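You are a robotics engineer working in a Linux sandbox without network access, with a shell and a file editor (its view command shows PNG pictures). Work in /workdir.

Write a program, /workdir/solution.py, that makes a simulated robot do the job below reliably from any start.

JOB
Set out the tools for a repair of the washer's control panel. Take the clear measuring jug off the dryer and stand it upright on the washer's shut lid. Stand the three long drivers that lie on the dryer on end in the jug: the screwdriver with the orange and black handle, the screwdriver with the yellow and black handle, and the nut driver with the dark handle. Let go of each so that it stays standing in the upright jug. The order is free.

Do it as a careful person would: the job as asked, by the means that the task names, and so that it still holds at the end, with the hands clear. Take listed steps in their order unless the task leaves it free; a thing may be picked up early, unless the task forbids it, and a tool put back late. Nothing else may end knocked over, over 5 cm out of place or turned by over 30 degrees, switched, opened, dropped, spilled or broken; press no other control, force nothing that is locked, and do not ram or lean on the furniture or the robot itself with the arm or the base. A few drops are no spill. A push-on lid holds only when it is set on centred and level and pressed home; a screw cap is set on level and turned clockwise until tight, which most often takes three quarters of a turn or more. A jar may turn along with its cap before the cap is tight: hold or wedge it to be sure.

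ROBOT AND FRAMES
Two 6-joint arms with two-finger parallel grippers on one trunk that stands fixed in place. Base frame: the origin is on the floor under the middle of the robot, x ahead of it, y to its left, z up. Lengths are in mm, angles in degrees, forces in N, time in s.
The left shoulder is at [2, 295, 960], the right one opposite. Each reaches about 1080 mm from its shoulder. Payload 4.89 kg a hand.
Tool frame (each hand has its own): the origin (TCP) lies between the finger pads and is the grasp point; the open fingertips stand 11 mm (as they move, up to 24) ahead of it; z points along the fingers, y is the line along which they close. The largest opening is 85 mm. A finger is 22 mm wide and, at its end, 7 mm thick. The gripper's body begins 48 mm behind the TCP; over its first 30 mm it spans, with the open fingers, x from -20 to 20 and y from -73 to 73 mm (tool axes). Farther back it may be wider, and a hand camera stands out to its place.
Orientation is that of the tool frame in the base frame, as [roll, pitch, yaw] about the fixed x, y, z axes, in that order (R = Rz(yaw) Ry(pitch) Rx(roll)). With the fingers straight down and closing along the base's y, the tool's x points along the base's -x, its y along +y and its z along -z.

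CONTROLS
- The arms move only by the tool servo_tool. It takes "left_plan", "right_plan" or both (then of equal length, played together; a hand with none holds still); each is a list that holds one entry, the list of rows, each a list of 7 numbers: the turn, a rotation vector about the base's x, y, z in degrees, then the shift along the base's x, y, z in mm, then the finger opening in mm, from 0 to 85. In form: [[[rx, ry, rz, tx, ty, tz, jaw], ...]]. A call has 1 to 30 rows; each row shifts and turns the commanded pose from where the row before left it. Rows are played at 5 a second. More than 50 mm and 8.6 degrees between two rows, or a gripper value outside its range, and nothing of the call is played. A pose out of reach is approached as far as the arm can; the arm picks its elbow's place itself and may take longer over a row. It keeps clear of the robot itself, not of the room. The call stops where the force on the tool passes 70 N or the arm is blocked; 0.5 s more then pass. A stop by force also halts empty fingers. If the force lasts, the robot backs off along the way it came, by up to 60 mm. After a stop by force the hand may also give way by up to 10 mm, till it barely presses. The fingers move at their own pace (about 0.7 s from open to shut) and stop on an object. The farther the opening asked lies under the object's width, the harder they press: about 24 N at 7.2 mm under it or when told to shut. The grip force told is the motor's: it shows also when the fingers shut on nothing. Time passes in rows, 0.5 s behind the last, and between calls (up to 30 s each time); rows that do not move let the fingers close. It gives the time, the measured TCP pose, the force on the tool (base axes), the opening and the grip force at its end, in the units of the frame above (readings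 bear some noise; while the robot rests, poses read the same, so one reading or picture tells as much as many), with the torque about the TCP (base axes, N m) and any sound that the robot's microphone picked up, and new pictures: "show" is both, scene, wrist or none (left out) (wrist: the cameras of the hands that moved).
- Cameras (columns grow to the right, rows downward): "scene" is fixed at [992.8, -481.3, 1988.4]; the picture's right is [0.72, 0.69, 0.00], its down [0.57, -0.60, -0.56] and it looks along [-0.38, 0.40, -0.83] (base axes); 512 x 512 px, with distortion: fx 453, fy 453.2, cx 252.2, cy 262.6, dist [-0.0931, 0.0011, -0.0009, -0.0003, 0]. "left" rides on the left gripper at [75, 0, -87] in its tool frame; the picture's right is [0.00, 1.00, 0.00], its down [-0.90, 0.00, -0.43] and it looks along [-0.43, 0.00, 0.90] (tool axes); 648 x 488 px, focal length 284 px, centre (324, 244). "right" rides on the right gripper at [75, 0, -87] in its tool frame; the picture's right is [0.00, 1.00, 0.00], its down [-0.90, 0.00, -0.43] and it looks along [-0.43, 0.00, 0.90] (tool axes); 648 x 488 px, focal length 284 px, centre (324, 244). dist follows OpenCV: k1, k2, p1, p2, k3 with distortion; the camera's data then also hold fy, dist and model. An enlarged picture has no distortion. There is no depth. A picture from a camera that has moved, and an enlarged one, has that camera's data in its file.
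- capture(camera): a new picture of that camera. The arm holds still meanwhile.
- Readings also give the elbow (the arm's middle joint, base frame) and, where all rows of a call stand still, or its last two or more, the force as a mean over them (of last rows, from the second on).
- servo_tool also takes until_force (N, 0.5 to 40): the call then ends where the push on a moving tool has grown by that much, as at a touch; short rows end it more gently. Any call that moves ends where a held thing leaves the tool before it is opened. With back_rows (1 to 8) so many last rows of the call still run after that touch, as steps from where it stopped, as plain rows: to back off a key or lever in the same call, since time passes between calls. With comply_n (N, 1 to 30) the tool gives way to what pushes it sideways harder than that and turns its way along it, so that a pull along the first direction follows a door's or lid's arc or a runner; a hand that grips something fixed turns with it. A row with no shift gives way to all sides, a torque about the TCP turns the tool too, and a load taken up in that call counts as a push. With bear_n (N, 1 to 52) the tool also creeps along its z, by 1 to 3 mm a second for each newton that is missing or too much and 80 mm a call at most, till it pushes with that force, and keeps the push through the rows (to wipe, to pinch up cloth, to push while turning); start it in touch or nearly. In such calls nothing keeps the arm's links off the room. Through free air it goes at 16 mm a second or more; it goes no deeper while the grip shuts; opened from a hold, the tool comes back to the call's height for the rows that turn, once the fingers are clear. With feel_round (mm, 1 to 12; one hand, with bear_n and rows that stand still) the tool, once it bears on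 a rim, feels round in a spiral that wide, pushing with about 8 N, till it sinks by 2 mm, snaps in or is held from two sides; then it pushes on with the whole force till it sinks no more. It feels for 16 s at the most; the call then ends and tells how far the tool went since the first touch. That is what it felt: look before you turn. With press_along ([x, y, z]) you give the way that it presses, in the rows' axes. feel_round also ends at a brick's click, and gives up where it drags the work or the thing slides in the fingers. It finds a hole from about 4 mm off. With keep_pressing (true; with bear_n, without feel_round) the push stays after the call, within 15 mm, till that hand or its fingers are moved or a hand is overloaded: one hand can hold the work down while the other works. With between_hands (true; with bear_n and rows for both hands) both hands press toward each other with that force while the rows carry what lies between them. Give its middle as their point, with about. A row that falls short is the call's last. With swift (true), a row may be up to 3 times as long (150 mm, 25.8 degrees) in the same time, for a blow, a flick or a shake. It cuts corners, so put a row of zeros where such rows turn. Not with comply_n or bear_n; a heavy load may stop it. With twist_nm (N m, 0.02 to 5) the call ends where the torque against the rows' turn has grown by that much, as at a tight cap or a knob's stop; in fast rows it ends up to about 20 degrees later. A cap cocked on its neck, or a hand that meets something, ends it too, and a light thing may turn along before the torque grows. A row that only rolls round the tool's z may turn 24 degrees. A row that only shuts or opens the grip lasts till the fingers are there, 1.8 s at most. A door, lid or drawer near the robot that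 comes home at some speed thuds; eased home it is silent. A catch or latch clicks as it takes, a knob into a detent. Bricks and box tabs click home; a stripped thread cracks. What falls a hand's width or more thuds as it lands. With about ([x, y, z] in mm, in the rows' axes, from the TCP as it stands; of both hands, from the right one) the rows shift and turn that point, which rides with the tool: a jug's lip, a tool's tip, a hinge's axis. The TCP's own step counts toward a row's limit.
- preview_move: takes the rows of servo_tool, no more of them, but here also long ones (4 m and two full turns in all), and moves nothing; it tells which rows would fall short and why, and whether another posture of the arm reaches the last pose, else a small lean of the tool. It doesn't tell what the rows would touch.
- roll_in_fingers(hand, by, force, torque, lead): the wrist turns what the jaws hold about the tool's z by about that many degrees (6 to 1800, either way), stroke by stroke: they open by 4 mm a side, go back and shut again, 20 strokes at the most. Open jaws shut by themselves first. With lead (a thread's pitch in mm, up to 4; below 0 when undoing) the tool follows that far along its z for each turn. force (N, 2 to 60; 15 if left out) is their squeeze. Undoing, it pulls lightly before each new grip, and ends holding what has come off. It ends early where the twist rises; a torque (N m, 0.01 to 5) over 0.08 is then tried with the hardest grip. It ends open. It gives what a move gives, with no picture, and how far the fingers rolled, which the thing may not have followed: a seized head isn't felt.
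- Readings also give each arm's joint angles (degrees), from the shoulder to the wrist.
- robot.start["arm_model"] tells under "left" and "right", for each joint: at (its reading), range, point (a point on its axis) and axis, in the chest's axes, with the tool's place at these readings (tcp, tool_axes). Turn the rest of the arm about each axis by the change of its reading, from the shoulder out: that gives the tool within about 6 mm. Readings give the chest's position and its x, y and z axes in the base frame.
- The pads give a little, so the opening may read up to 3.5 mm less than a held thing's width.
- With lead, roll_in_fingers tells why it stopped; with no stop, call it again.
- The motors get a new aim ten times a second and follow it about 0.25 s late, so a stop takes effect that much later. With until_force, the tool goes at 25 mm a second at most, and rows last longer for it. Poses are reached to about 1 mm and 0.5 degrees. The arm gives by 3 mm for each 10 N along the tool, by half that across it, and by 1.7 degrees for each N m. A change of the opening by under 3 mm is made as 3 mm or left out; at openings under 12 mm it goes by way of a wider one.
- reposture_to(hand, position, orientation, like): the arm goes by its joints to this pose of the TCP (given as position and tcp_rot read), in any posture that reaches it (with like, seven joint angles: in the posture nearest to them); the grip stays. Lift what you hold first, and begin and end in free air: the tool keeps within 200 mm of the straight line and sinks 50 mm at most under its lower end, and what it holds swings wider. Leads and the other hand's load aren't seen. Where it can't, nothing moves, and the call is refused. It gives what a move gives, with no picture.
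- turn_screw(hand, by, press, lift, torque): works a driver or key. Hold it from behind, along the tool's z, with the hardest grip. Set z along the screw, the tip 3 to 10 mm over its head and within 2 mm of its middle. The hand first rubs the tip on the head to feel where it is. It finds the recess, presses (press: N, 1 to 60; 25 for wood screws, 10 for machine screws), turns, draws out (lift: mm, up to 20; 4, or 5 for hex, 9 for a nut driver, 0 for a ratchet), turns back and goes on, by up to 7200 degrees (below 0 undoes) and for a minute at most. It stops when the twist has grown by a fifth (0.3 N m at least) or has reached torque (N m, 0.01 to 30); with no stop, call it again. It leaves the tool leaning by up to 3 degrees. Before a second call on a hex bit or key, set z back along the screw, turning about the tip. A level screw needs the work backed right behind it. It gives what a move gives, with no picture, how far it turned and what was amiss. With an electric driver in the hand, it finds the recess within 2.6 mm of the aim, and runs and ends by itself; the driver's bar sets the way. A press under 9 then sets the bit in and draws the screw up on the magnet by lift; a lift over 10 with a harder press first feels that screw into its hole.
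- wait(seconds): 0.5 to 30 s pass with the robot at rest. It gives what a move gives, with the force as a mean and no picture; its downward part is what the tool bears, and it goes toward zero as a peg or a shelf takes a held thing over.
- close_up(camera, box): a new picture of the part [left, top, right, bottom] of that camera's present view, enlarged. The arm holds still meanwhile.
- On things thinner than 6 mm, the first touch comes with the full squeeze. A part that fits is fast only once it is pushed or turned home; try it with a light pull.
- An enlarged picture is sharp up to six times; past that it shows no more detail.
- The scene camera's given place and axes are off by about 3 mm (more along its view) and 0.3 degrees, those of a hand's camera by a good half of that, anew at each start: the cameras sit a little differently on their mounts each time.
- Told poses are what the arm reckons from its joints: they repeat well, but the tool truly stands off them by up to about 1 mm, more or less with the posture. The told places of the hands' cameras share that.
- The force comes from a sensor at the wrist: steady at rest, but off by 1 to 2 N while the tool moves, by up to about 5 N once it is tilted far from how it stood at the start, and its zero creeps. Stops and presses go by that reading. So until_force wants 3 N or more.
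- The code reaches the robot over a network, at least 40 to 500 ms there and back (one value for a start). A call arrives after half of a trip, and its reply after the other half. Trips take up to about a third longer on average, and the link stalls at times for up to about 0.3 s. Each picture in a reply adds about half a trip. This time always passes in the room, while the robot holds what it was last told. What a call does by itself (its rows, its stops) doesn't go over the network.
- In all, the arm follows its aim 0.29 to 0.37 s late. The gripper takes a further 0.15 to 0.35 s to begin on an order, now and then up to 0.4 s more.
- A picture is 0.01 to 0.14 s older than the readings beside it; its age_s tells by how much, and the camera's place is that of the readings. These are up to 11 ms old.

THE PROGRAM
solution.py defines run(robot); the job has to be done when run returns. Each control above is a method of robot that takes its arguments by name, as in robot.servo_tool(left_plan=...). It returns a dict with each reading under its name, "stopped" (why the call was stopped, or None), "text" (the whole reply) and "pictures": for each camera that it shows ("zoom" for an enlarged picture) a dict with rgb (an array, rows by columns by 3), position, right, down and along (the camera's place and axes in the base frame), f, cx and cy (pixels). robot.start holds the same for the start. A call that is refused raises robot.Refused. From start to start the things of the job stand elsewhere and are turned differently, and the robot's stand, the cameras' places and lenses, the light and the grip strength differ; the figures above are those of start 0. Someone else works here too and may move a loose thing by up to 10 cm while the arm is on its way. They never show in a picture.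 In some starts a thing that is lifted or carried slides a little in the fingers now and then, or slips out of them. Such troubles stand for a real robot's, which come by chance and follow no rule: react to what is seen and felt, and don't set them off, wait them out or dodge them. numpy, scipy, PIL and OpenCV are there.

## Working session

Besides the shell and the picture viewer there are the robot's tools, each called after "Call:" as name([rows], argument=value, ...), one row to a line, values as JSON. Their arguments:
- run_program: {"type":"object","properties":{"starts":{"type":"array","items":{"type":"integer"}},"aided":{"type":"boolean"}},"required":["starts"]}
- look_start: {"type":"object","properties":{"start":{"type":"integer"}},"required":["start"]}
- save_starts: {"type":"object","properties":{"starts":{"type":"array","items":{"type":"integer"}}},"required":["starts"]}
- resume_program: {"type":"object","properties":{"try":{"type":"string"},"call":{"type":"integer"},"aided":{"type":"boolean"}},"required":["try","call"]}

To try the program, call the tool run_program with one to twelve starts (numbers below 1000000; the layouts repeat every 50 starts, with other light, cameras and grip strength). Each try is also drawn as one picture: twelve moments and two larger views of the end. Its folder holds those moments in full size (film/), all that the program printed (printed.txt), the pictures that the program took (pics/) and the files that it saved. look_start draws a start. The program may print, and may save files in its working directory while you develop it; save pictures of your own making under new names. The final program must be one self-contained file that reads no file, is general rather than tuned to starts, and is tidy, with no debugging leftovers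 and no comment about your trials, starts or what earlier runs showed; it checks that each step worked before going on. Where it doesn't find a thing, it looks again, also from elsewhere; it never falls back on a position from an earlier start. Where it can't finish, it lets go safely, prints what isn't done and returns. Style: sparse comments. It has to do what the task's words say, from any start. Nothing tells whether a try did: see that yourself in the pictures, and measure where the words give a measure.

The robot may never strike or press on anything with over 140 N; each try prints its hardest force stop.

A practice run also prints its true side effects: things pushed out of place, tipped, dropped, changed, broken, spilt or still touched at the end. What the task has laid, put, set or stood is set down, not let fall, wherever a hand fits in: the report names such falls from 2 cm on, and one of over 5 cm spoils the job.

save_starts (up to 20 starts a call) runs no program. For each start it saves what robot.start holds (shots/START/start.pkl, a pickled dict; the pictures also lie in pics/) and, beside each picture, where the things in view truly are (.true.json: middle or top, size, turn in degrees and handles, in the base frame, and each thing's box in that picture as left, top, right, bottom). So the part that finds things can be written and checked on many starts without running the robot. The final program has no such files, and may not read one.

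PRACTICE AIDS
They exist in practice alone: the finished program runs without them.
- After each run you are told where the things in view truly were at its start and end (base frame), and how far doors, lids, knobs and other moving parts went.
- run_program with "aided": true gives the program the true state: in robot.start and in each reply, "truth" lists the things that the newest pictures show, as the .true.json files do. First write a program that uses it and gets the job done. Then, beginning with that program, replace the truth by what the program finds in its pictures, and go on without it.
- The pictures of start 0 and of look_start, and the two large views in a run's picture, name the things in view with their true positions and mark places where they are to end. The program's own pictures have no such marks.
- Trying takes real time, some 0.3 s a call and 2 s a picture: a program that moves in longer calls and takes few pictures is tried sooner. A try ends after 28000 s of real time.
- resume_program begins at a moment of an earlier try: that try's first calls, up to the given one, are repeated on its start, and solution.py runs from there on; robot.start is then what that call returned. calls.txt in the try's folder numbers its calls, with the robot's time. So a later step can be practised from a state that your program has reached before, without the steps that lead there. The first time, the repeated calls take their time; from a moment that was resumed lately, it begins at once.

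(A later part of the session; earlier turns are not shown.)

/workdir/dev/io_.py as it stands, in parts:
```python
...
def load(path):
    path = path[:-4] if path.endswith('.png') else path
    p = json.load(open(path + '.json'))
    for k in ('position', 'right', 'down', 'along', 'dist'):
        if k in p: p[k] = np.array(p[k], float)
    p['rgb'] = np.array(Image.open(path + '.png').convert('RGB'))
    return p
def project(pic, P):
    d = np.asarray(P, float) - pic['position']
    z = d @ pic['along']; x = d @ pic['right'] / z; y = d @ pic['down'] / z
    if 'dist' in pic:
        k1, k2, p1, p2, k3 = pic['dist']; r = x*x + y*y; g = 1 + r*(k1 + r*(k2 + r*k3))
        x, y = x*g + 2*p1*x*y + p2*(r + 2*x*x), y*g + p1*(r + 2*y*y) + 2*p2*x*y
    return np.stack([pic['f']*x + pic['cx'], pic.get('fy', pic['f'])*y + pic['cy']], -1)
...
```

Call:
run_program(starts=[6,7,8,9,10,11,12,13,14,15,16,17], aided=true)

```text
start 6: the program ran to its end; ended at 219 s after 150 calls; force stops 0; side effects: none; picture: runs/008_start6/film.png
truly, at the start (base frame, mm): measuring jug middle [811.0, -170.0, 1044.0], turned -170.0 degrees; washer lid middle [733.0, 299.0, 985.0], turned to -0.0 degrees (shut 0.0, open 104.0); cross screwdriver middle [827.0, -367.0, 987.0], turned -142.0 degrees; flat screwdriver middle [586.0, -454.0, 987.0], turned -89.0 degrees; nut driver middle [565.0, -694.0, 987.0], turned 118.0 degrees
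truly, at the end (base frame, mm): measuring jug middle [682.0, 183.0, 1064.0], turned -109.0 degrees; washer lid middle [733.0, 299.0, 985.0], turned to -0.0 degrees (shut 0.0, open 104.0); cross screwdriver middle [705.0, 179.0, 1095.0], turned 162.0 degrees; flat screwdriver middle [682.0, 224.0, 1099.0], turned -66.0 degrees; nut driver middle [668.0, 168.0, 1103.0], turned 93.0 degrees
truly, parts that move: washer lid turns from 0 (shut) to 104 (open) degrees: -0 at the start, -0 to -0 on the way, -0 at the end; dryer heat dial turns from 0 (shut) to 120 (open) degrees: 0 at the start, 0 to 0 on the way, 0 at the end; washer start button slides from 0 (shut) to 5 (open) mm: -0 at the start, -0 to -0 on the way, -0 at the end; dryer wrinkle care dial turns from 0 (shut) to 60 (open) degrees: 0 at the start, 0 to 0 on the way, 0 at the end; dryer timer dial turns from 0 (shut) to 180 (open) degrees: -0 at the start, -0 to -0 on the way, -0 at the end; washer cycle dial turns from 0 (shut) to 250 (open) degrees: 0 at the start, 0 to 0 on the way, 0 at the end; washer temperature dial turns from 0 (shut) to 120 (open) degrees: 0 at the start, 0 to 0 on the way, 0 at the end; dryer start button slides from 0 (shut) to 5 (open) mm: -0 at the start, -0 to -0 on the way, -0 at the end
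!!SLID lift cross screwdriver 0 5 [-35.9  -1.9  34.1] [832.0, -320.0, 987.0] 0 tcp [ 833.1 -399.1 1047.3]
lift t 78.6 stop stopped in row 5 (right hand): the held thing left the tool; the commanded pose is now the measured one w 0.0 F [-1.3  1.9 -2.2] []
!!SLID up cross screwdriver 16 23 [-3.1  0.9  3.5] [747.0, 154.0, 1259.0] 87 tcp [ 757.   127.8 1338.6]

start 7: the program ran to its end; ended at 235 s after 132 calls; force stops 0; side effects: none; picture: runs/008_start7/film.png
truly, at the start (base frame, mm): measuring jug middle [831.0, -323.0, 1044.0], turned 64.0 degrees; washer lid middle [683.0, 399.0, 985.0], turned to -0.0 degrees (shut 0.0, open 104.0); cross screwdriver middle [635.0, -288.0, 987.0], turned -77.0 degrees; flat screwdriver middle [534.0, -69.0, 987.0], turned 19.0 degrees; nut driver middle [541.0, -372.0, 987.0], turned 98.0 degrees
truly, at the end (base frame, mm): measuring jug middle [630.0, 268.0, 1064.0], turned 88.0 degrees; washer lid middle [683.0, 399.0, 985.0], turned to -0.0 degrees (shut 0.0, open 104.0); cross screwdriver middle [618.0, 267.0, 1088.0], turned -114.0 degrees; flat screwdriver middle [650.0, 238.0, 1098.0], turned 165.0 degrees; nut driver middle [599.0, 243.0, 1104.0], turned 34.0 degrees
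truly, parts that move: washer lid turns from 0 (shut) to 104 (open) degrees: -0 at the start, -0 to -0 on the way, -0 at the end; dryer timer dial turns from 0 (shut) to 180 (open) degrees: -0 at the start, -0 to -0 on the way, -0 at the end; dryer wrinkle care dial turns from 0 (shut) to 60 (open) degrees: 0 at the start, 0 to 0 on the way, 0 at the end; dryer start button slides from 0 (shut) to 5 (open) mm: -0 at the start, -0 to -0 on the way, -0 at the end; dryer heat dial turns from 0 (shut) to 120 (open) degrees: 0 at the start, 0 to 0 on the way, 0 at the end; washer start button slides from 0 (shut) to 5 (open) mm: -0 at the start, -0 to -0 on the way, -0 at the end; washer cycle dial turns from 0 (shut) to 250 (open) degrees: 0 at the start, 0 to 0 on the way, 0 at the end; dryer door turns from 0 (shut) to 115 (open) degrees: 0 at the start, 0 to 0 on the way, 0 at the end
!!MOVED stood measuring jug [ 621.  272. 1064.] [ 630.  268. 1064.] 88.0 0 tcp [ 511.1  155.7 1224.9] 227.1
!!MOVED stood cross screwdriver [ 596.  273. 1095.] [ 618.  267. 1088.] -114.0 79 tcp [ 511.1  155.7 1224.9] 227.1
!!MOVED stood flat screwdriver [ 641.  243. 1098.] [ 650.  238. 1098.] 165.0 82 tcp [ 511.1  155.7 1224.9] 227.1

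start 8: the program ran to its end; ended at 210 s after 132 calls; force stops 0; side effects: none; picture: runs/008_start8/film.png
truly, at the start (base frame, mm): measuring jug middle [886.0, -69.0, 1044.0], turned -4.0 degrees; washer lid middle [683.0, 399.0, 985.0], turned to -0.0 degrees (shut 0.0, open 104.0); cross screwdriver middle [847.0, -177.0, 987.0], turned -178.0 degrees; flat screwdriver middle [598.0, -245.0, 987.0], turned 79.0 degrees; nut driver middle [537.0, -530.0, 987.0], turned 98.0 degrees
truly, at the end (base frame, mm): measuring jug middle [626.0, 270.0, 1064.0], turned 35.0 degrees; washer lid middle [683.0, 399.0, 985.0], turned to -0.0 degrees (shut 0.0, open 104.0); cross screwdriver middle [620.0, 254.0, 1087.0], turned -167.0 degrees; flat screwdriver middle [597.0, 281.0, 1099.0], turned -66.0 degrees; nut driver middle [607.0, 242.0, 1097.0], turned 61.0 degrees
truly, parts that move: washer lid turns from 0 (shut) to 104 (open) degrees: -0 at the start, -0 to -0 on the way, -0 at the end; dryer heat dial turns from 0 (shut) to 120 (open) degrees: 0 at the start, 0 to 0 on the way, 0 at the end; dryer wrinkle care dial turns from 0 (shut) to 60 (open) degrees: 0 at the start, 0 to 0 on the way, 0 at the end; dryer timer dial turns from 0 (shut) to 180 (open) degrees: -0 at the start, -0 to -0 on the way, -0 at the end; washer start button slides from 0 (shut) to 5 (open) mm: -0 at the start, -0 to -0 on the way, -0 at the end; dryer start button slides from 0 (shut) to 5 (open) mm: -0 at the start, -0 to -0 on the way, -0 at the end; washer cycle dial turns from 0 (shut) to 250 (open) degrees: 0 at the start, 0 to 0 on the way, 0 at the end; washer temperature dial turns from 0 (shut) to 120 (open) degrees: 0 at the start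, 0 to 0 on the way, 0 at the end
!!MOVED stood measuring jug [ 632.  264. 1064.] [ 626.  270. 1064.] 35.0 0 tcp [ 539.1  128.5 1226.7] 203.8
!!MOVED stood cross screwdriver [ 637.  235. 1094.] [ 620.  254. 1087.] -167.0 63 tcp [ 539.1  128.5 1226.7] 203.8
!!MOVED stood flat screwdriver [ 601.  274. 1099.] [ 597.  281. 1099.] -66.0 81 tcp [ 539.1  128.5 1226.7] 203.8

start 9: the program ran to its end; ended at 272 s after 160 calls; force stops 0; side effects: none; picture: runs/008_start9/film.png
truly, at the start (base frame, mm): measuring jug middle [891.0, -115.0, 1044.0], turned 143.0 degrees; washer lid middle [683.0, 349.0, 985.0], turned to -0.0 degrees (shut 0.0, open 104.0); cross screwdriver middle [707.0, -355.0, 987.0], turned 178.0 degrees; flat screwdriver middle [704.0, -130.0, 987.0], turned -113.0 degrees; nut driver middle [500.0, -250.0, 987.0], turned 99.0 degrees
truly, at the end (base frame, mm): measuring jug middle [628.0, 236.0, 1064.0], turned -135.0 degrees; washer lid middle [683.0, 349.0, 985.0], turned to -0.0 degrees (shut 0.0, open 104.0); cross screwdriver middle [653.0, 226.0, 1094.0], turned 178.0 degrees; flat screwdriver middle [637.0, 275.0, 1101.0], turned -67.0 degrees; nut driver middle [611.0, 231.0, 1104.0], turned 14.0 degrees
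truly, parts that move: washer lid turns from 0 (shut) to 104 (open) degrees: -0 at the start, -0 to -0 on the way, -0 at the end; dryer heat dial turns from 0 (shut) to 120 (open) degrees: 0 at the start, 0 to 0 on the way, 0 at the end; dryer wrinkle care dial turns from 0 (shut) to 60 (open) degrees: 0 at the start, 0 to 0 on the way, 0 at the end; washer start button slides from 0 (shut) to 5 (open) mm: -0 at the start, -0 to -0 on the way, -0 at the end; dryer timer dial turns from 0 (shut) to 180 (open) degrees: -0 at the start, -0 to -0 on the way, -0 at the end; dryer start button slides from 0 (shut) to 5 (open) mm: -0 at the start, -0 to -0 on the way, -0 at the end; washer cycle dial turns from 0 (shut) to 250 (open) degrees: 0 at the start, 0 to 0 on the way, 0 at the end; washer temperature dial turns from 0 (shut) to 120 (open) degrees: 0 at the start, 0 to 0 on the way, 0 at the end
!!SLID shift cross screwdriver 0 22 [-1.5 -1.7 46.4] [708.0, -357.0, 987.0] 0 tcp [ 747.1 -356.4 1043.6]
shift t 65.0 stop stopped in row 5 (right hand): the held thing left the tool; the commanded pose is now the measured one w 0.0 F [-0.3 -0.2 -0.2] []
!!MOVED stood flat screwdriver [ 620.  263. 1099.] [ 637.  275. 1101.] -67.0 72 tcp [ 514.8  161.7 1231.6] 264.2

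start 10: the program ran to its end; ended at 165 s after 116 calls; force stops 0; side effects: none; picture: runs/008_start10/film.png
truly, at the start (base frame, mm): measuring jug middle [895.0, -154.0, 1044.0], turned -91.0 degrees; washer lid middle [683.0, 349.0, 985.0], turned to -0.0 degrees (shut 0.0, open 104.0); cross screwdriver middle [710.0, -165.0, 987.0], turned 90.0 degrees; flat screwdriver middle [526.0, -151.0, 987.0], turned 129.0 degrees; nut driver middle [570.0, -368.0, 987.0], turned -143.0 degrees
truly, at the end (base frame, mm): measuring jug middle [634.0, 229.0, 1064.0], turned -112.0 degrees; washer lid middle [683.0, 349.0, 985.0], turned to -0.0 degrees (shut 0.0, open 104.0); cross screwdriver middle [616.0, 257.0, 1095.0], turned -84.0 degrees; flat screwdriver middle [660.0, 227.0, 1098.0], turned 163.0 degrees; nut driver middle [618.0, 222.0, 1102.0], turned 51.0 degrees
truly, parts that move: washer lid turns from 0 (shut) to 104 (open) degrees: -0 at the start, -0 to -0 on the way, -0 at the end; dryer heat dial turns from 0 (shut) to 120 (open) degrees: 0 at the start, 0 to 0 on the way, 0 at the end; dryer wrinkle care dial turns from 0 (shut) to 60 (open) degrees: 0 at the start, 0 to 0 on the way, 0 at the end; dryer timer dial turns from 0 (shut) to 180 (open) degrees: -0 at the start, -0 to -0 on the way, -0 at the end; washer start button slides from 0 (shut) to 5 (open) mm: -0 at the start, -0 to -0 on the way, -0 at the end; washer cycle dial turns from 0 (shut) to 250 (open) degrees: 0 at the start, 0 to 0 on the way, 0 at the end; washer temperature dial turns from 0 (shut) to 120 (open) degrees: 0 at the start, 0 to 0 on the way, 0 at the end; dryer start button slides from 0 (shut) to 5 (open) mm: -0 at the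 start, -0 to -0 on the way, -0 at the end

start 11: the program ran to its end; ended at 199 s after 124 calls; force stops 0; side effects: none; picture: runs/008_start11/film.png
truly, at the start (base frame, mm): measuring jug middle [890.0, -365.0, 1044.0], turned 95.0 degrees; washer lid middle [683.0, 349.0, 985.0], turned to -0.0 degrees (shut 0.0, open 104.0); cross screwdriver middle [690.0, -244.0, 987.0], turned -90.0 degrees; flat screwdriver middle [621.0, -440.0, 987.0], turned 92.0 degrees; nut driver middle [501.0, -282.0, 987.0], turned 68.0 degrees
truly, at the end (base frame, mm): measuring jug middle [640.0, 258.0, 1064.0], turned 81.0 degrees; washer lid middle [683.0, 349.0, 985.0], turned to -0.0 degrees (shut 0.0, open 104.0); cross screwdriver middle [633.0, 246.0, 1087.0], turned -84.0 degrees; flat screwdriver middle [663.0, 236.0, 1098.0], turned 150.0 degrees; nut driver middle [603.0, 240.0, 1107.0], turned -35.0 degrees
truly, parts that move: washer lid turns from 0 (shut) to 104 (open) degrees: -0 at the start, -0 to -0 on the way, -0 at the end; dryer timer dial turns from 0 (shut) to 180 (open) degrees: -0 at the start, -0 to -0 on the way, -0 at the end; dryer wrinkle care dial turns from 0 (shut) to 60 (open) degrees: 0 at the start, 0 to 0 on the way, 0 at the end; dryer start button slides from 0 (shut) to 5 (open) mm: -0 at the start, -0 to -0 on the way, -0 at the end; dryer heat dial turns from 0 (shut) to 120 (open) degrees: 0 at the start, 0 to 0 on the way, 0 at the end; washer start button slides from 0 (shut) to 5 (open) mm: -0 at the start, -0 to -0 on the way, -0 at the end; washer cycle dial turns from 0 (shut) to 250 (open) degrees: 0 at the start, 0 to 0 on the way, 0 at the end; washer temperature dial turns from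 0 (shut) to 120 (open) degrees: -0 at the start, -0 to -0 on the way, -0 at the end
!!MOVED injug measuring jug [ 890. -365. 1044.] [ 922. -289. 1044.] 95.0 0 tcp [ 836.9 -391.8 1100.5] 24.7

start 12: the program ran to its end; ended at 246 s after 168 calls; force stops 0; side effects: none; picture: runs/008_start12/film.png
truly, at the start (base frame, mm): measuring jug middle [902.0, -257.0, 1044.0], turned 153.0 degrees; washer lid middle [683.0, 349.0, 985.0], turned to -0.0 degrees (shut 0.0, open 104.0); cross screwdriver middle [540.0, -102.0, 987.0], turned 16.0 degrees; flat screwdriver middle [533.0, -310.0, 987.0], turned 143.0 degrees; nut driver middle [601.0, -553.0, 987.0], turned -117.0 degrees
truly, at the end (base frame, mm): measuring jug middle [636.0, 246.0, 1064.0], turned -101.0 degrees; washer lid middle [683.0, 349.0, 985.0], turned to -0.0 degrees (shut 0.0, open 104.0); cross screwdriver middle [657.0, 240.0, 1095.0], turned 175.0 degrees; flat screwdriver middle [649.0, 295.0, 1100.0], turned -84.0 degrees; nut driver middle [611.0, 236.0, 1115.0], turned 35.0 degrees
truly, parts that move: washer lid turns from 0 (shut) to 104 (open) degrees: -0 at the start, -0 to -0 on the way, -0 at the end; dryer wrinkle care dial turns from 0 (shut) to 60 (open) degrees: 0 at the start, 0 to 0 on the way, 0 at the end; dryer timer dial turns from 0 (shut) to 180 (open) degrees: -0 at the start, -0 to -0 on the way, -0 at the end; dryer heat dial turns from 0 (shut) to 120 (open) degrees: 0 at the start, 0 to 0 on the way, 0 at the end; dryer start button slides from 0 (shut) to 5 (open) mm: -0 at the start, -0 to -0 on the way, -0 at the end; washer start button slides from 0 (shut) to 5 (open) mm: -0 at the start, -0 to -0 on the way, -0 at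 the end; washer cycle dial turns from 0 (shut) to 250 (open) degrees: 0 at the start, 0 to 0 on the way, 0 at the end; dryer door turns from 0 (shut) to 115 (open) degrees: 0 at the start, 0 to 0 on the way, 0 at the end
!!SLID jug measuring jug 8 35 [ 15.7 -39.2  45. ] [768.0, -248.0, 1051.0] 31 tcp [ 771.2 -272.2 1156.7]
jug t 30.8 stop stopped in row 6 (right hand): the held thing left the tool; the commanded pose is now the measured one w 0.0 F [ 0.3  1.1 -0.9] []
!!MOVED in orange cross screwdriver [ 540. -102.  987.] [ 571. -196.  987.] 8.0 0 tcp [ 501.5 -113.1  997.8] 73.1
!!SLID lift flat screwdriver 0 5 [-28.6  -1.5  27.8] [533.0, -311.0, 987.0] 0 tcp [ 601.7 -361.8 1040. ]
lift t 153.5 stop stopped in row 5 (right hand): the held thing left the tool; the commanded pose is now the measured one w 0.0 F [-1.4  1.3  1.1] []
!!SLID down flat screwdriver 8 13 [ 2.4 -0.   3. ] [619.0, 273.0, 1107.0] 87 tcp [ 597.7  289.3 1194.9]
!!MOVED stood measuring jug [ 633.  238. 1064.] [ 636.  246. 1064.] -101.0 0 tcp [ 520.7  148.2 1236.8] 239.9
!!MOVED stood cross screwdriver [ 654.  232. 1095.] [ 657.  240. 1095.] 175.0 78 tcp [ 520.7  148.2 1236.8] 239.9
!!MOVED stood flat screwdriver [ 619.  272. 1099.] [ 649.  295. 1100.] -84.0 70 tcp [ 520.7  148.2 1236.8] 239.9

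start 13: the program ran to its end; ended at 270 s after 176 calls; force stops 0; side effects: none; picture: runs/008_start13/film.png
truly, at the start (base frame, mm): measuring jug middle [877.0, -219.0, 1044.0], turned -82.0 degrees; washer lid middle [733.0, 499.0, 985.0], turned to -0.0 degrees (shut 0.0, open 104.0); cross screwdriver middle [641.0, 47.0, 987.0], turned -167.0 degrees; flat screwdriver middle [652.0, -163.0, 987.0], turned -85.0 degrees; nut driver middle [585.0, -437.0, 987.0], turned -30.0 degrees
truly, at the end (base frame, mm): measuring jug middle [651.0, 314.0, 1064.0], turned -113.0 degrees; washer lid middle [733.0, 499.0, 985.0], turned to -0.0 degrees (shut 0.0, open 104.0); cross screwdriver middle [635.0, 340.0, 1094.0], turned -79.0 degrees; flat screwdriver middle [671.0, 304.0, 1099.0], turned 134.0 degrees; nut driver middle [645.0, 312.0, 1098.0], turned 50.0 degrees
truly, parts that move: washer lid turns from 0 (shut) to 104 (open) degrees: -0 at the start, -0 to -0 on the way, -0 at the end; dryer timer dial turns from 0 (shut) to 180 (open) degrees: -0 at the start, -0 to -0 on the way, -0 at the end; dryer start button slides from 0 (shut) to 5 (open) mm: -0 at the start, -0 to -0 on the way, -0 at the end; dryer wrinkle care dial turns from 0 (shut) to 60 (open) degrees: 0 at the start, 0 to 0 on the way, 0 at the end; dryer heat dial turns from 0 (shut) to 120 (open) degrees: 0 at the start, 0 to 0 on the way, 0 at the end; washer start button slides from 0 (shut) to 5 (open) mm: -0 at the start, -0 to -0 on the way, -0 at the end; washer cycle dial turns from 0 (shut) to 250 (open) degrees: 0 at the start, 0 to 0 on the way, 0 at the end; dryer drum turns from 0 (shut) to 360 (open) degrees: 0 at the start, 0 to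 0 on the way, 0 at the end
!!MOVED in orange cross screwdriver [735. -18. 987.] [732. -91. 987.] 89.0 0 tcp [ 735.5 -100.1  999. ] 78.4
!!SLID level cross screwdriver 0 15 [-83.1 104.7 -12.3] [713.0, 16.0, 988.0] 12 tcp [ 618.4  -30.4 1047.9]
level t 93.3 stop stopped in row 8 (right hand): the held thing left the tool; the commanded pose is now the measured one w 0.0 F [-0.1 -0.4  0.5] []
!!MOVED lost cross screwdriver [732. -91. 987.] [715.  18. 987.] 124.0 22 tcp [ 632.2  -68.6 1091.8] 97.4
!!SLID lift flat screwdriver 0 5 [-37.8   8.   31.6] [647.0, -157.0, 987.0] 22 tcp [ 642.7  -76.1 1047.7]
lift t 158.8 stop stopped in row 5 (right hand): the held thing left the tool; the commanded pose is now the measured one w 0.0 F [-2.6 -0.1  2.3] []
!!MOVED lost flat screwdriver [ 656. -162.  987.] [ 647. -157.  987.] -85.0 22 tcp [ 636.5  -35.8 1091.6] 162.9
!!SLID up nut driver 8 25 [-5.1 -0.7 10.5] [572.0, 232.0, 1206.0] 78 tcp [ 593.7  177.2 1287.9]
!!MOVED stood measuring jug [ 647.  309. 1064.] [ 651.  314. 1064.] -113.0 0 tcp [ 560.2  206.8 1219.4] 264.2
!!MOVED stood cross screwdriver [ 631.  335. 1094.] [ 635.  340. 1094.] -79.0 79 tcp [ 560.2  206.8 1219.4] 264.2
!!MOVED stood flat screwdriver [ 666.  299. 1099.] [ 671.  304. 1099.] 134.0 89 tcp [ 560.2  206.8 1219.4] 264.2

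start 14: the program ran to its end; ended at 223 s after 121 calls; force stops 0; side effects: none; picture: runs/008_start14/film.png
truly, at the start (base frame, mm): measuring jug middle [865.0, -183.0, 1044.0], turned -25.0 degrees; washer lid middle [683.0, 549.0, 985.0], turned to -0.0 degrees (shut 0.0, open 104.0); cross screwdriver middle [707.0, -89.0, 987.0], turned 88.0 degrees; flat screwdriver middle [542.0, 67.0, 987.0], turned -46.0 degrees; nut driver middle [538.0, -371.0, 985.0], turned 157.0 degrees
truly, at the end (base frame, mm): measuring jug middle [613.0, 381.0, 1064.0], turned 45.0 degrees; washer lid middle [683.0, 549.0, 985.0], turned to -0.0 degrees (shut 0.0, open 104.0); cross screwdriver middle [592.0, 370.0, 1087.0], turned -62.0 degrees; flat screwdriver middle [619.0, 347.0, 1099.0], turned 142.0 degrees; nut driver middle [590.0, 352.0, 1095.0], turned 47.0 degrees
truly, parts that move: washer lid turns from 0 (shut) to 104 (open) degrees: -0 at the start, -0 to -0 on the way, -0 at the end; dryer timer dial turns from 0 (shut) to 180 (open) degrees: -0 at the start, -0 to -0 on the way, -0 at the end; dryer start button slides from 0 (shut) to 5 (open) mm: -0 at the start, -0 to -0 on the way, -0 at the end; dryer wrinkle care dial turns from 0 (shut) to 60 (open) degrees: 0 at the start, 0 to 0 on the way, 0 at the end; dryer heat dial turns from 0 (shut) to 120 (open) degrees: 0 at the start, 0 to 0 on the way, 0 at the end; washer start button slides from 0 (shut) to 5 (open) mm: -0 at the start, -0 to -0 on the way, -0 at the end; washer cycle dial turns from 0 (shut) to 250 (open) degrees: 0 at the start, 0 to 0 on the way, 0 at the end; dryer drum turns from 0 (shut) to 360 (open) degrees: 0 at the start, 0 to 0 on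 the way, 0 at the end
!!MOVED stood cross screwdriver [ 574.  369. 1094.] [ 592.  370. 1087.] -62.0 56 tcp [ 519.   247.2 1223.3] 214.0

start 15: the program ran to its end; ended at 216 s after 137 calls; force stops 0; side effects: none; picture: runs/008_start15/film.png
truly, at the start (base frame, mm): measuring jug middle [928.0, -118.0, 1044.0], turned 60.0 degrees; washer lid middle [683.0, 349.0, 985.0], turned to -0.0 degrees (shut 0.0, open 104.0); cross screwdriver middle [781.0, -180.0, 987.0], turned -90.0 degrees; flat screwdriver middle [701.0, -210.0, 987.0], turned -90.0 degrees; nut driver middle [572.0, -447.0, 987.0], turned -89.0 degrees
truly, at the end (base frame, mm): measuring jug middle [658.0, 266.0, 1064.0], turned 64.0 degrees; washer lid middle [683.0, 349.0, 985.0], turned to -0.0 degrees (shut 0.0, open 104.0); cross screwdriver middle [647.0, 267.0, 1091.0], turned -95.0 degrees; flat screwdriver middle [673.0, 243.0, 1099.0], turned 162.0 degrees; nut driver middle [662.0, 261.0, 1100.0], turned -137.0 degrees
truly, parts that move: washer lid turns from 0 (shut) to 104 (open) degrees: -0 at the start, -0 to -0 on the way, -0 at the end; dryer heat dial turns from 0 (shut) to 120 (open) degrees: 0 at the start, 0 to 0 on the way, 0 at the end; dryer wrinkle care dial turns from 0 (shut) to 60 (open) degrees: 0 at the start, 0 to 0 on the way, 0 at the end; washer start button slides from 0 (shut) to 5 (open) mm: -0 at the start, -0 to -0 on the way, -0 at the end; dryer timer dial turns from 0 (shut) to 180 (open) degrees: -0 at the start, -0 to -0 on the way, -0 at the end; washer cycle dial turns from 0 (shut) to 250 (open) degrees: -0 at the start, -0 to -0 on the way, -0 at the end; washer temperature dial turns from 0 (shut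) to 120 (open) degrees: 0 at the start, 0 to 0 on the way, 0 at the end; dryer start button slides from 0 (shut) to 5 (open) mm: -0 at the start, -0 to -0 on the way, -0 at the end
!!MOVED stood measuring jug [ 642.  256. 1064.] [ 658.  266. 1064.] 64.0 0 tcp [ 516.3  137.8 1246.8] 209.2
!!MOVED stood cross screwdriver [ 613.  258. 1095.] [ 647.  267. 1091.] -95.0 72 tcp [ 516.3  137.8 1246.8] 209.2
!!MOVED stood flat screwdriver [ 656.  229. 1098.] [ 673.  243. 1099.] 162.0 76 tcp [ 516.3  137.8 1246.8] 209.2

start 16: the program ran to its end; ended at 218 s after 136 calls; force stops 0; side effects: none; picture: runs/008_start16/film.png
truly, at the start (base frame, mm): measuring jug middle [879.0, -241.0, 1044.0], turned -83.0 degrees; washer lid middle [683.0, 399.0, 985.0], turned to -0.0 degrees (shut 0.0, open 104.0); cross screwdriver middle [690.0, -222.0, 987.0], turned -90.0 degrees; flat screwdriver middle [600.0, -134.0, 987.0], turned 90.0 degrees; nut driver middle [544.0, -528.0, 987.0], turned 17.0 degrees
truly, at the end (base frame, mm): measuring jug middle [626.0, 242.0, 1064.0], turned -91.0 degrees; washer lid middle [683.0, 399.0, 985.0], turned to -0.0 degrees (shut 0.0, open 104.0); cross screwdriver middle [619.0, 269.0, 1084.0], turned -103.0 degrees; flat screwdriver middle [648.0, 240.0, 1099.0], turned 164.0 degrees; nut driver middle [611.0, 243.0, 1097.0], turned 53.0 degrees
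truly, parts that move: washer lid turns from 0 (shut) to 104 (open) degrees: -0 at the start, -0 to -0 on the way, -0 at the end; dryer wrinkle care dial turns from 0 (shut) to 60 (open) degrees: 0 at the start, 0 to 0 on the way, 0 at the end; dryer timer dial turns from 0 (shut) to 180 (open) degrees: -0 at the start, -0 to -0 on the way, -0 at the end; dryer heat dial turns from 0 (shut) to 120 (open) degrees: 0 at the start, 0 to 0 on the way, 0 at the end; dryer start button slides from 0 (shut) to 5 (open) mm: -0 at the start, -0 to -0 on the way, -0 at the end; washer start button slides from 0 (shut) to 5 (open) mm: -0 at the start, -0 to -0 on the way, -0 at the end; washer cycle dial turns from 0 (shut) to 250 (open) degrees: -0 at the start, -0 to -0 on the way, -0 at the end; dryer door turns from 0 (shut) to 115 (open) degrees: 0 at the start, 0 to 0 on the way, 0 at the end
!!SLID lift cross screwdriver 0 5 [-31.6  -2.2  35.8] [692.0, -223.0, 987.0] 0 tcp [ 689.6 -140.  1047.1]
lift t 62.3 stop stopped in row 5 (right hand): the held thing left the tool; the commanded pose is now the measured one w 8.8 F [1.9 2.7 2.7] []
!!MOVED stood measuring jug [ 620.  243. 1064.] [ 626.  242. 1064.] -91.0 0 tcp [ 524.3  139.1 1225.6] 211.2
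!!MOVED stood cross screwdriver [ 597.  272. 1095.] [ 619.  269. 1084.] -103.0 76 tcp [ 524.3  139.1 1225.6] 211.2
!!MOVED stood flat screwdriver [ 642.  243. 1099.] [ 648.  240. 1099.] 164.0 81 tcp [ 524.3  139.1 1225.6] 211.2

start 17: the program crashed; ended at 60 s after 39 calls; force stops 0; side effects: none; picture: runs/008_start17/film.png
truly, at the start (base frame, mm): measuring jug middle [937.0, -484.0, 1044.0], turned 92.0 degrees; washer lid middle [733.0, 399.0, 985.0], turned to -0.0 degrees (shut 0.0, open 104.0); cross screwdriver middle [826.0, -103.0, 987.0], turned -48.0 degrees; flat screwdriver middle [694.0, -359.0, 987.0], turned 79.0 degrees; nut driver middle [559.0, -426.0, 987.0], turned -111.0 degrees
truly, at the end (base frame, mm): measuring jug middle [640.0, 223.0, 1064.0], turned -174.0 degrees; washer lid middle [733.0, 399.0, 985.0], turned to -0.0 degrees (shut 0.0, open 104.0); cross screwdriver middle [826.0, -103.0, 987.0], turned -48.0 degrees; flat screwdriver middle [694.0, -359.0, 987.0], turned 79.0 degrees; nut driver middle [559.0, -426.0, 987.0], turned -111.0 degrees; washer start button middle [1012.0, 160.0, 1056.0], slid to -0.0 (shut 0.0, open 5.0)
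truly, parts that move: washer lid turns from 0 (shut) to 104 (open) degrees: -0 at the start, -0 to -0 on the way, -0 at the end; dryer start button slides from 0 (shut) to 5 (open) mm: -0 at the start, -0 to -0 on the way, -0 at the end; dryer timer dial turns from 0 (shut) to 180 (open) degrees: -0 at the start, -0 to -0 on the way, -0 at the end; dryer wrinkle care dial turns from 0 (shut) to 60 (open) degrees: 0 at the start, 0 to 0 on the way, 0 at the end; dryer heat dial turns from 0 (shut) to 120 (open) degrees: 0 at the start, 0 to 0 on the way, 0 at the end; cold supply valve turns from 0 (shut) to 270 (open) degrees: 270 at the start, 270 to 270 on the way, 270 at the end; washer start button slides from 0 (shut) to 5 (open) mm: -0 at the start, -0 to -0 on the way, -0 at the end; washer cycle dial turns from 0 (shut) to 250 (open) degrees: 0 at the start, 0 to 0 on the way, 0 at the end
!!MOVED injug measuring jug [ 937. -484. 1044.] [ 906. -396. 1045.] 92.0 1 tcp [ 881.6 -507.6 1104. ] 27.2
!!SLID jug measuring jug 0 37 [ 4.3  0.  19.1] [880.0, -397.0, 1082.0] 0 tcp [ 823.7 -420.8 1156.4]
Traceback (most recent call last):
  File "solution.py", line 666, in run
    try: run2(robot, LOG)
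         ~~~~^^^^^^^^^^^^
  File "solution.py", line 759, in run2
    travel(R, g.backed(APPROACH), DRIVER_JAW, [M] + obst()); snap('pre_' + k, 'right'); moved('pre ' + k)
    ~~~~~~^^^^^^^^^^^^^^^^^^^^^^^^^^^^^^^^^^^^^^^^^^^^^^^^^
  File "solution.py", line 700, in travel
    raise Trouble('no way')
<run_path>.Trouble: no way
```

```bash
cd /workdir/runs && for s in 7 8 12 15 16; do echo == $s; grep -v "^shut\|^shift" 008_start$s/notes.txt | cut -c1-260 | tail -9; done
```

```text
== 7
short 2.4 True
open t 100.8 stop None w 48.4 F [ 0.8 -0.1 -0.6] []
   plan lean 17 110 is [('orange', 18, 100)] [620. 258. 992.] 0
short 0.6 True
open t 176.3 stop None w 48.4 F [ 0.9  0.9 -0.1] []
   plan lean 18 -25 is [('orange', 18, 103), ('yellow', 20, -14)] [620. 258. 992.] 0
short 2.2 True
open t 224.6 stop None w 48.0 F [ 1.   0.3 -0.2] []
   plan lean 22 -145 is [('orange', 28, 68), ('yellow', 20, -14), ('dark', 20, -146)] [629.5 254.  992. ] 0
== 8
short 1.0 True
open t 108.5 stop None w 48.4 F [0.7 0.3 0. ] []
   plan lean 17 -10 is [('orange', 20, 0)] [619.7 256.8 992. ] 0
short 1.5 True
open t 154.3 stop None w 48.4 F [0.8 1.4 0.8] []
   plan lean 18 125 is [('orange', 21, 0), ('yellow', 20, 113)] [620.7 255.8 992. ] 0
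short 4.6 True
open t 201.4 stop None w 48.8 F [1.6 1.1 0. ] []
   plan lean 22 -115 is [('orange', 34, 13), ('yellow', 20, 113), ('dark', 28, -120)] [614.5 262.  992. ] 0
== 12
open t 134.2 stop None w 48.0 F [-1.4  2.3 -1.4] []
   plan lean 17 -11 is [('orange', 19, -3)] [635.7 251.7 992. ] 0
down t 191.1 stop None w 32.0 F [-1.1  2.8 -2.6] []
short 5.7 True
open t 196.4 stop None w 48.0 F [-0.7  2.5 -2.6] []
   plan lean 18 124 is [('orange', 19, -3), ('yellow', 19, 117)] [635.7 251.7 992. ] 0
short 16.8 True
open t 237.5 stop None w 47.7 F [-3.   4.5 -2.9] []
   plan lean 22 -146 is [('orange', 19, -6), ('yellow', 20, 95), ('dark', 21, -145)] [638.7 259.7 992. ] 0
== 15
short 1.3 True
open t 112.1 stop None w 48.3 F [-1.6 -2.3 -3.7] []
   plan lean 17 109 is [('orange', 20, 99)] [635.6 243.5 992. ] 0
short 1.2 True
open t 164.7 stop None w 48.3 F [ 0.4 -2.8 -3.3] []
   plan lean 18 -26 is [('orange', 20, 96), ('yellow', 20, -17)] [635.6 243.5 992. ] 0
short 29.6 True
open t 206.8 stop None w 48.3 F [-0.4 -4.1 -5.5] []
   plan lean 22 -146 is [('orange', 27, 85), ('yellow', 21, -16), ('dark', 32, 43)] [651.9 253.4 992. ] 0
== 16
short 2.3 True
open t 118.7 stop None w 48.0 F [ 0.5  0.4 -2.6] []
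   plan lean 17 110 is [('orange', 20, 99)] [620.2 257.  992. ] 0
short 1.8 True
open t 161.8 stop None w 48.0 F [ 0.4 -0.7 -2.3] []
   plan lean 18 -25 is [('orange', 20, 99), ('yellow', 20, -14)] [620.2 257.  992. ] 0
short 4.1 True
open t 208.8 stop None w 48.0 F [ 0.5  0.2 -3.4] []
   plan lean 22 -130 is [('orange', 34, 77), ('yellow', 20, -14), ('dark', 28, -126)] [626.2 256.  992. ] 0
```

View /workdir/runs/008_start15/film.png

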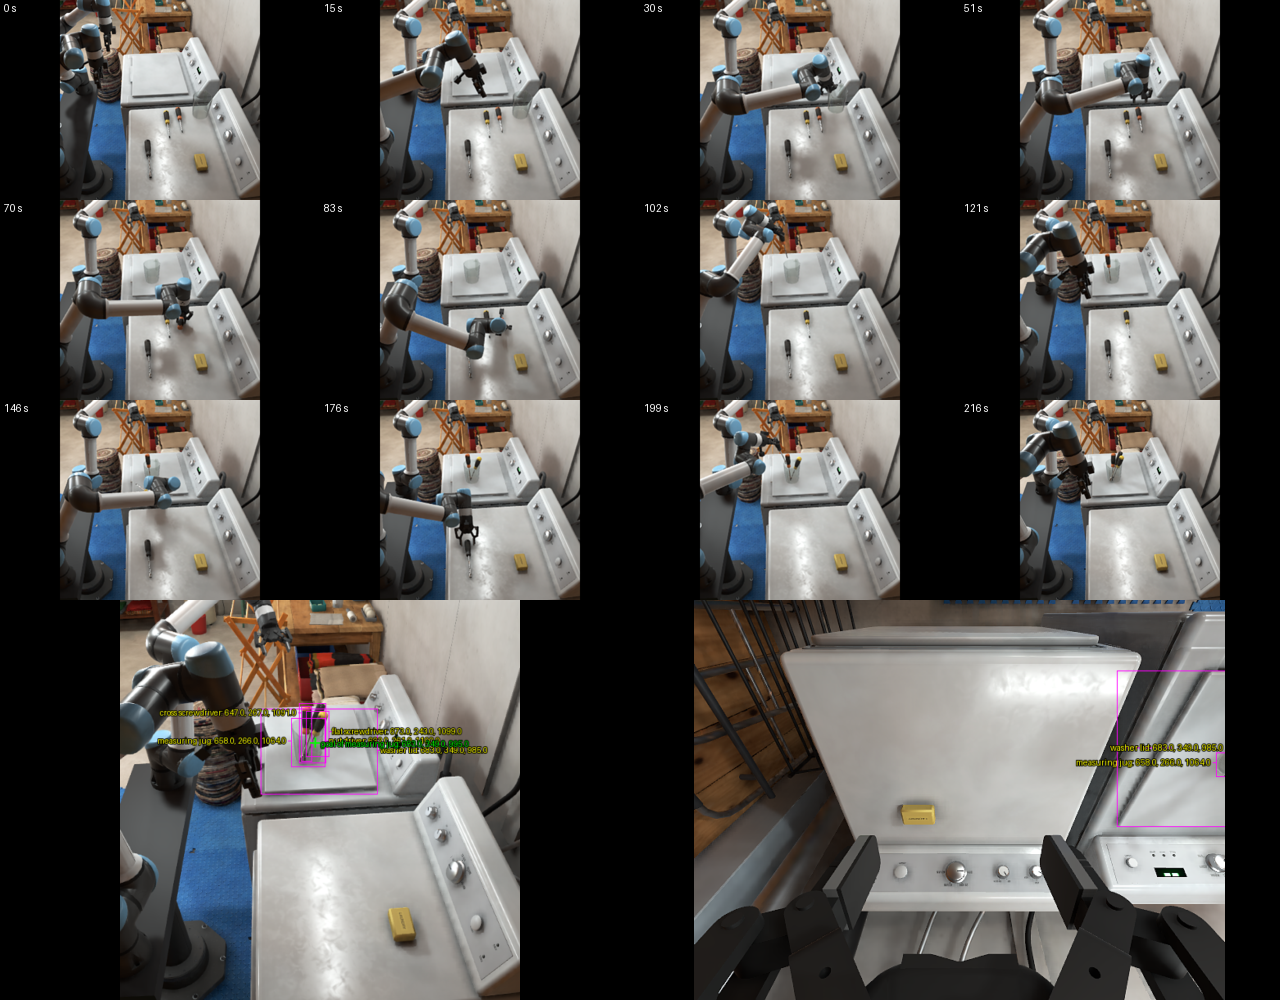

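```bash
cd /workdir/dev && cat > data.py <<'EOF'
import json, glob, os, numpy as np
from io_ import load
def run_log(run):
    """log entries with their picture paths"""
    log=json.load(open(f'{run}/log.json')); metas=[]
    for f in sorted(glob.glob(f'{run}/pics/*.json')):
        if f.endswith('.true.json') or os.path.basename(f).startswith('000'): continue
        metas.append(f[:-5])
    i=0
    for e in log:
        while i<len(metas):
            m=json.load(open(metas[i]+'.json')); i+=1
            if metas[i-1].endswith(e['key']) and abs(m['cx']-e['cx'])<0.6 and np.allclose(m['position'],e['position'],atol=0.3):
                e['path']=metas[i-1]; break
    return [e for e in log if 'path' in e]
def all_runs():
    return sorted(r for r in glob.glob('/workdir/runs/0*_start*') if os.path.exists(r+'/log.json') and os.path.basename(r)[:3] in ('005','008','009','010'))
EOF
python3 - <<'EOF'
import sys; sys.path.insert(0,'/workdir/dev')
from data import *
import cv2
from io_ import project
ims=[]
for s in (15,12,16):
    L=run_log(f'/workdir/runs/008_start{s}')
    for e in L:
        if e['cam']=='left' and e['tag'] in ('mouth_dark','bottom_dark','stood_dark') :
            p=load(e['path']); j=[t for t in e['truth'] if t['name']=='measuring jug'][0]
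            u,v=project(p,np.array(j['centre'])+[0,0,60]).astype(int)
            ims.append(cv2.resize(p['rgb'][max(v-110,0):v+110,u-110:u+110],(400,400),interpolation=cv2.INTER_CUBIC))
im=np.vstack([np.hstack(ims[i:i+3]) for i in (0,3,6)])
cv2.imwrite('/tmp/a.png',im[...,::-1])
EOF
```

```text
(no output)
```

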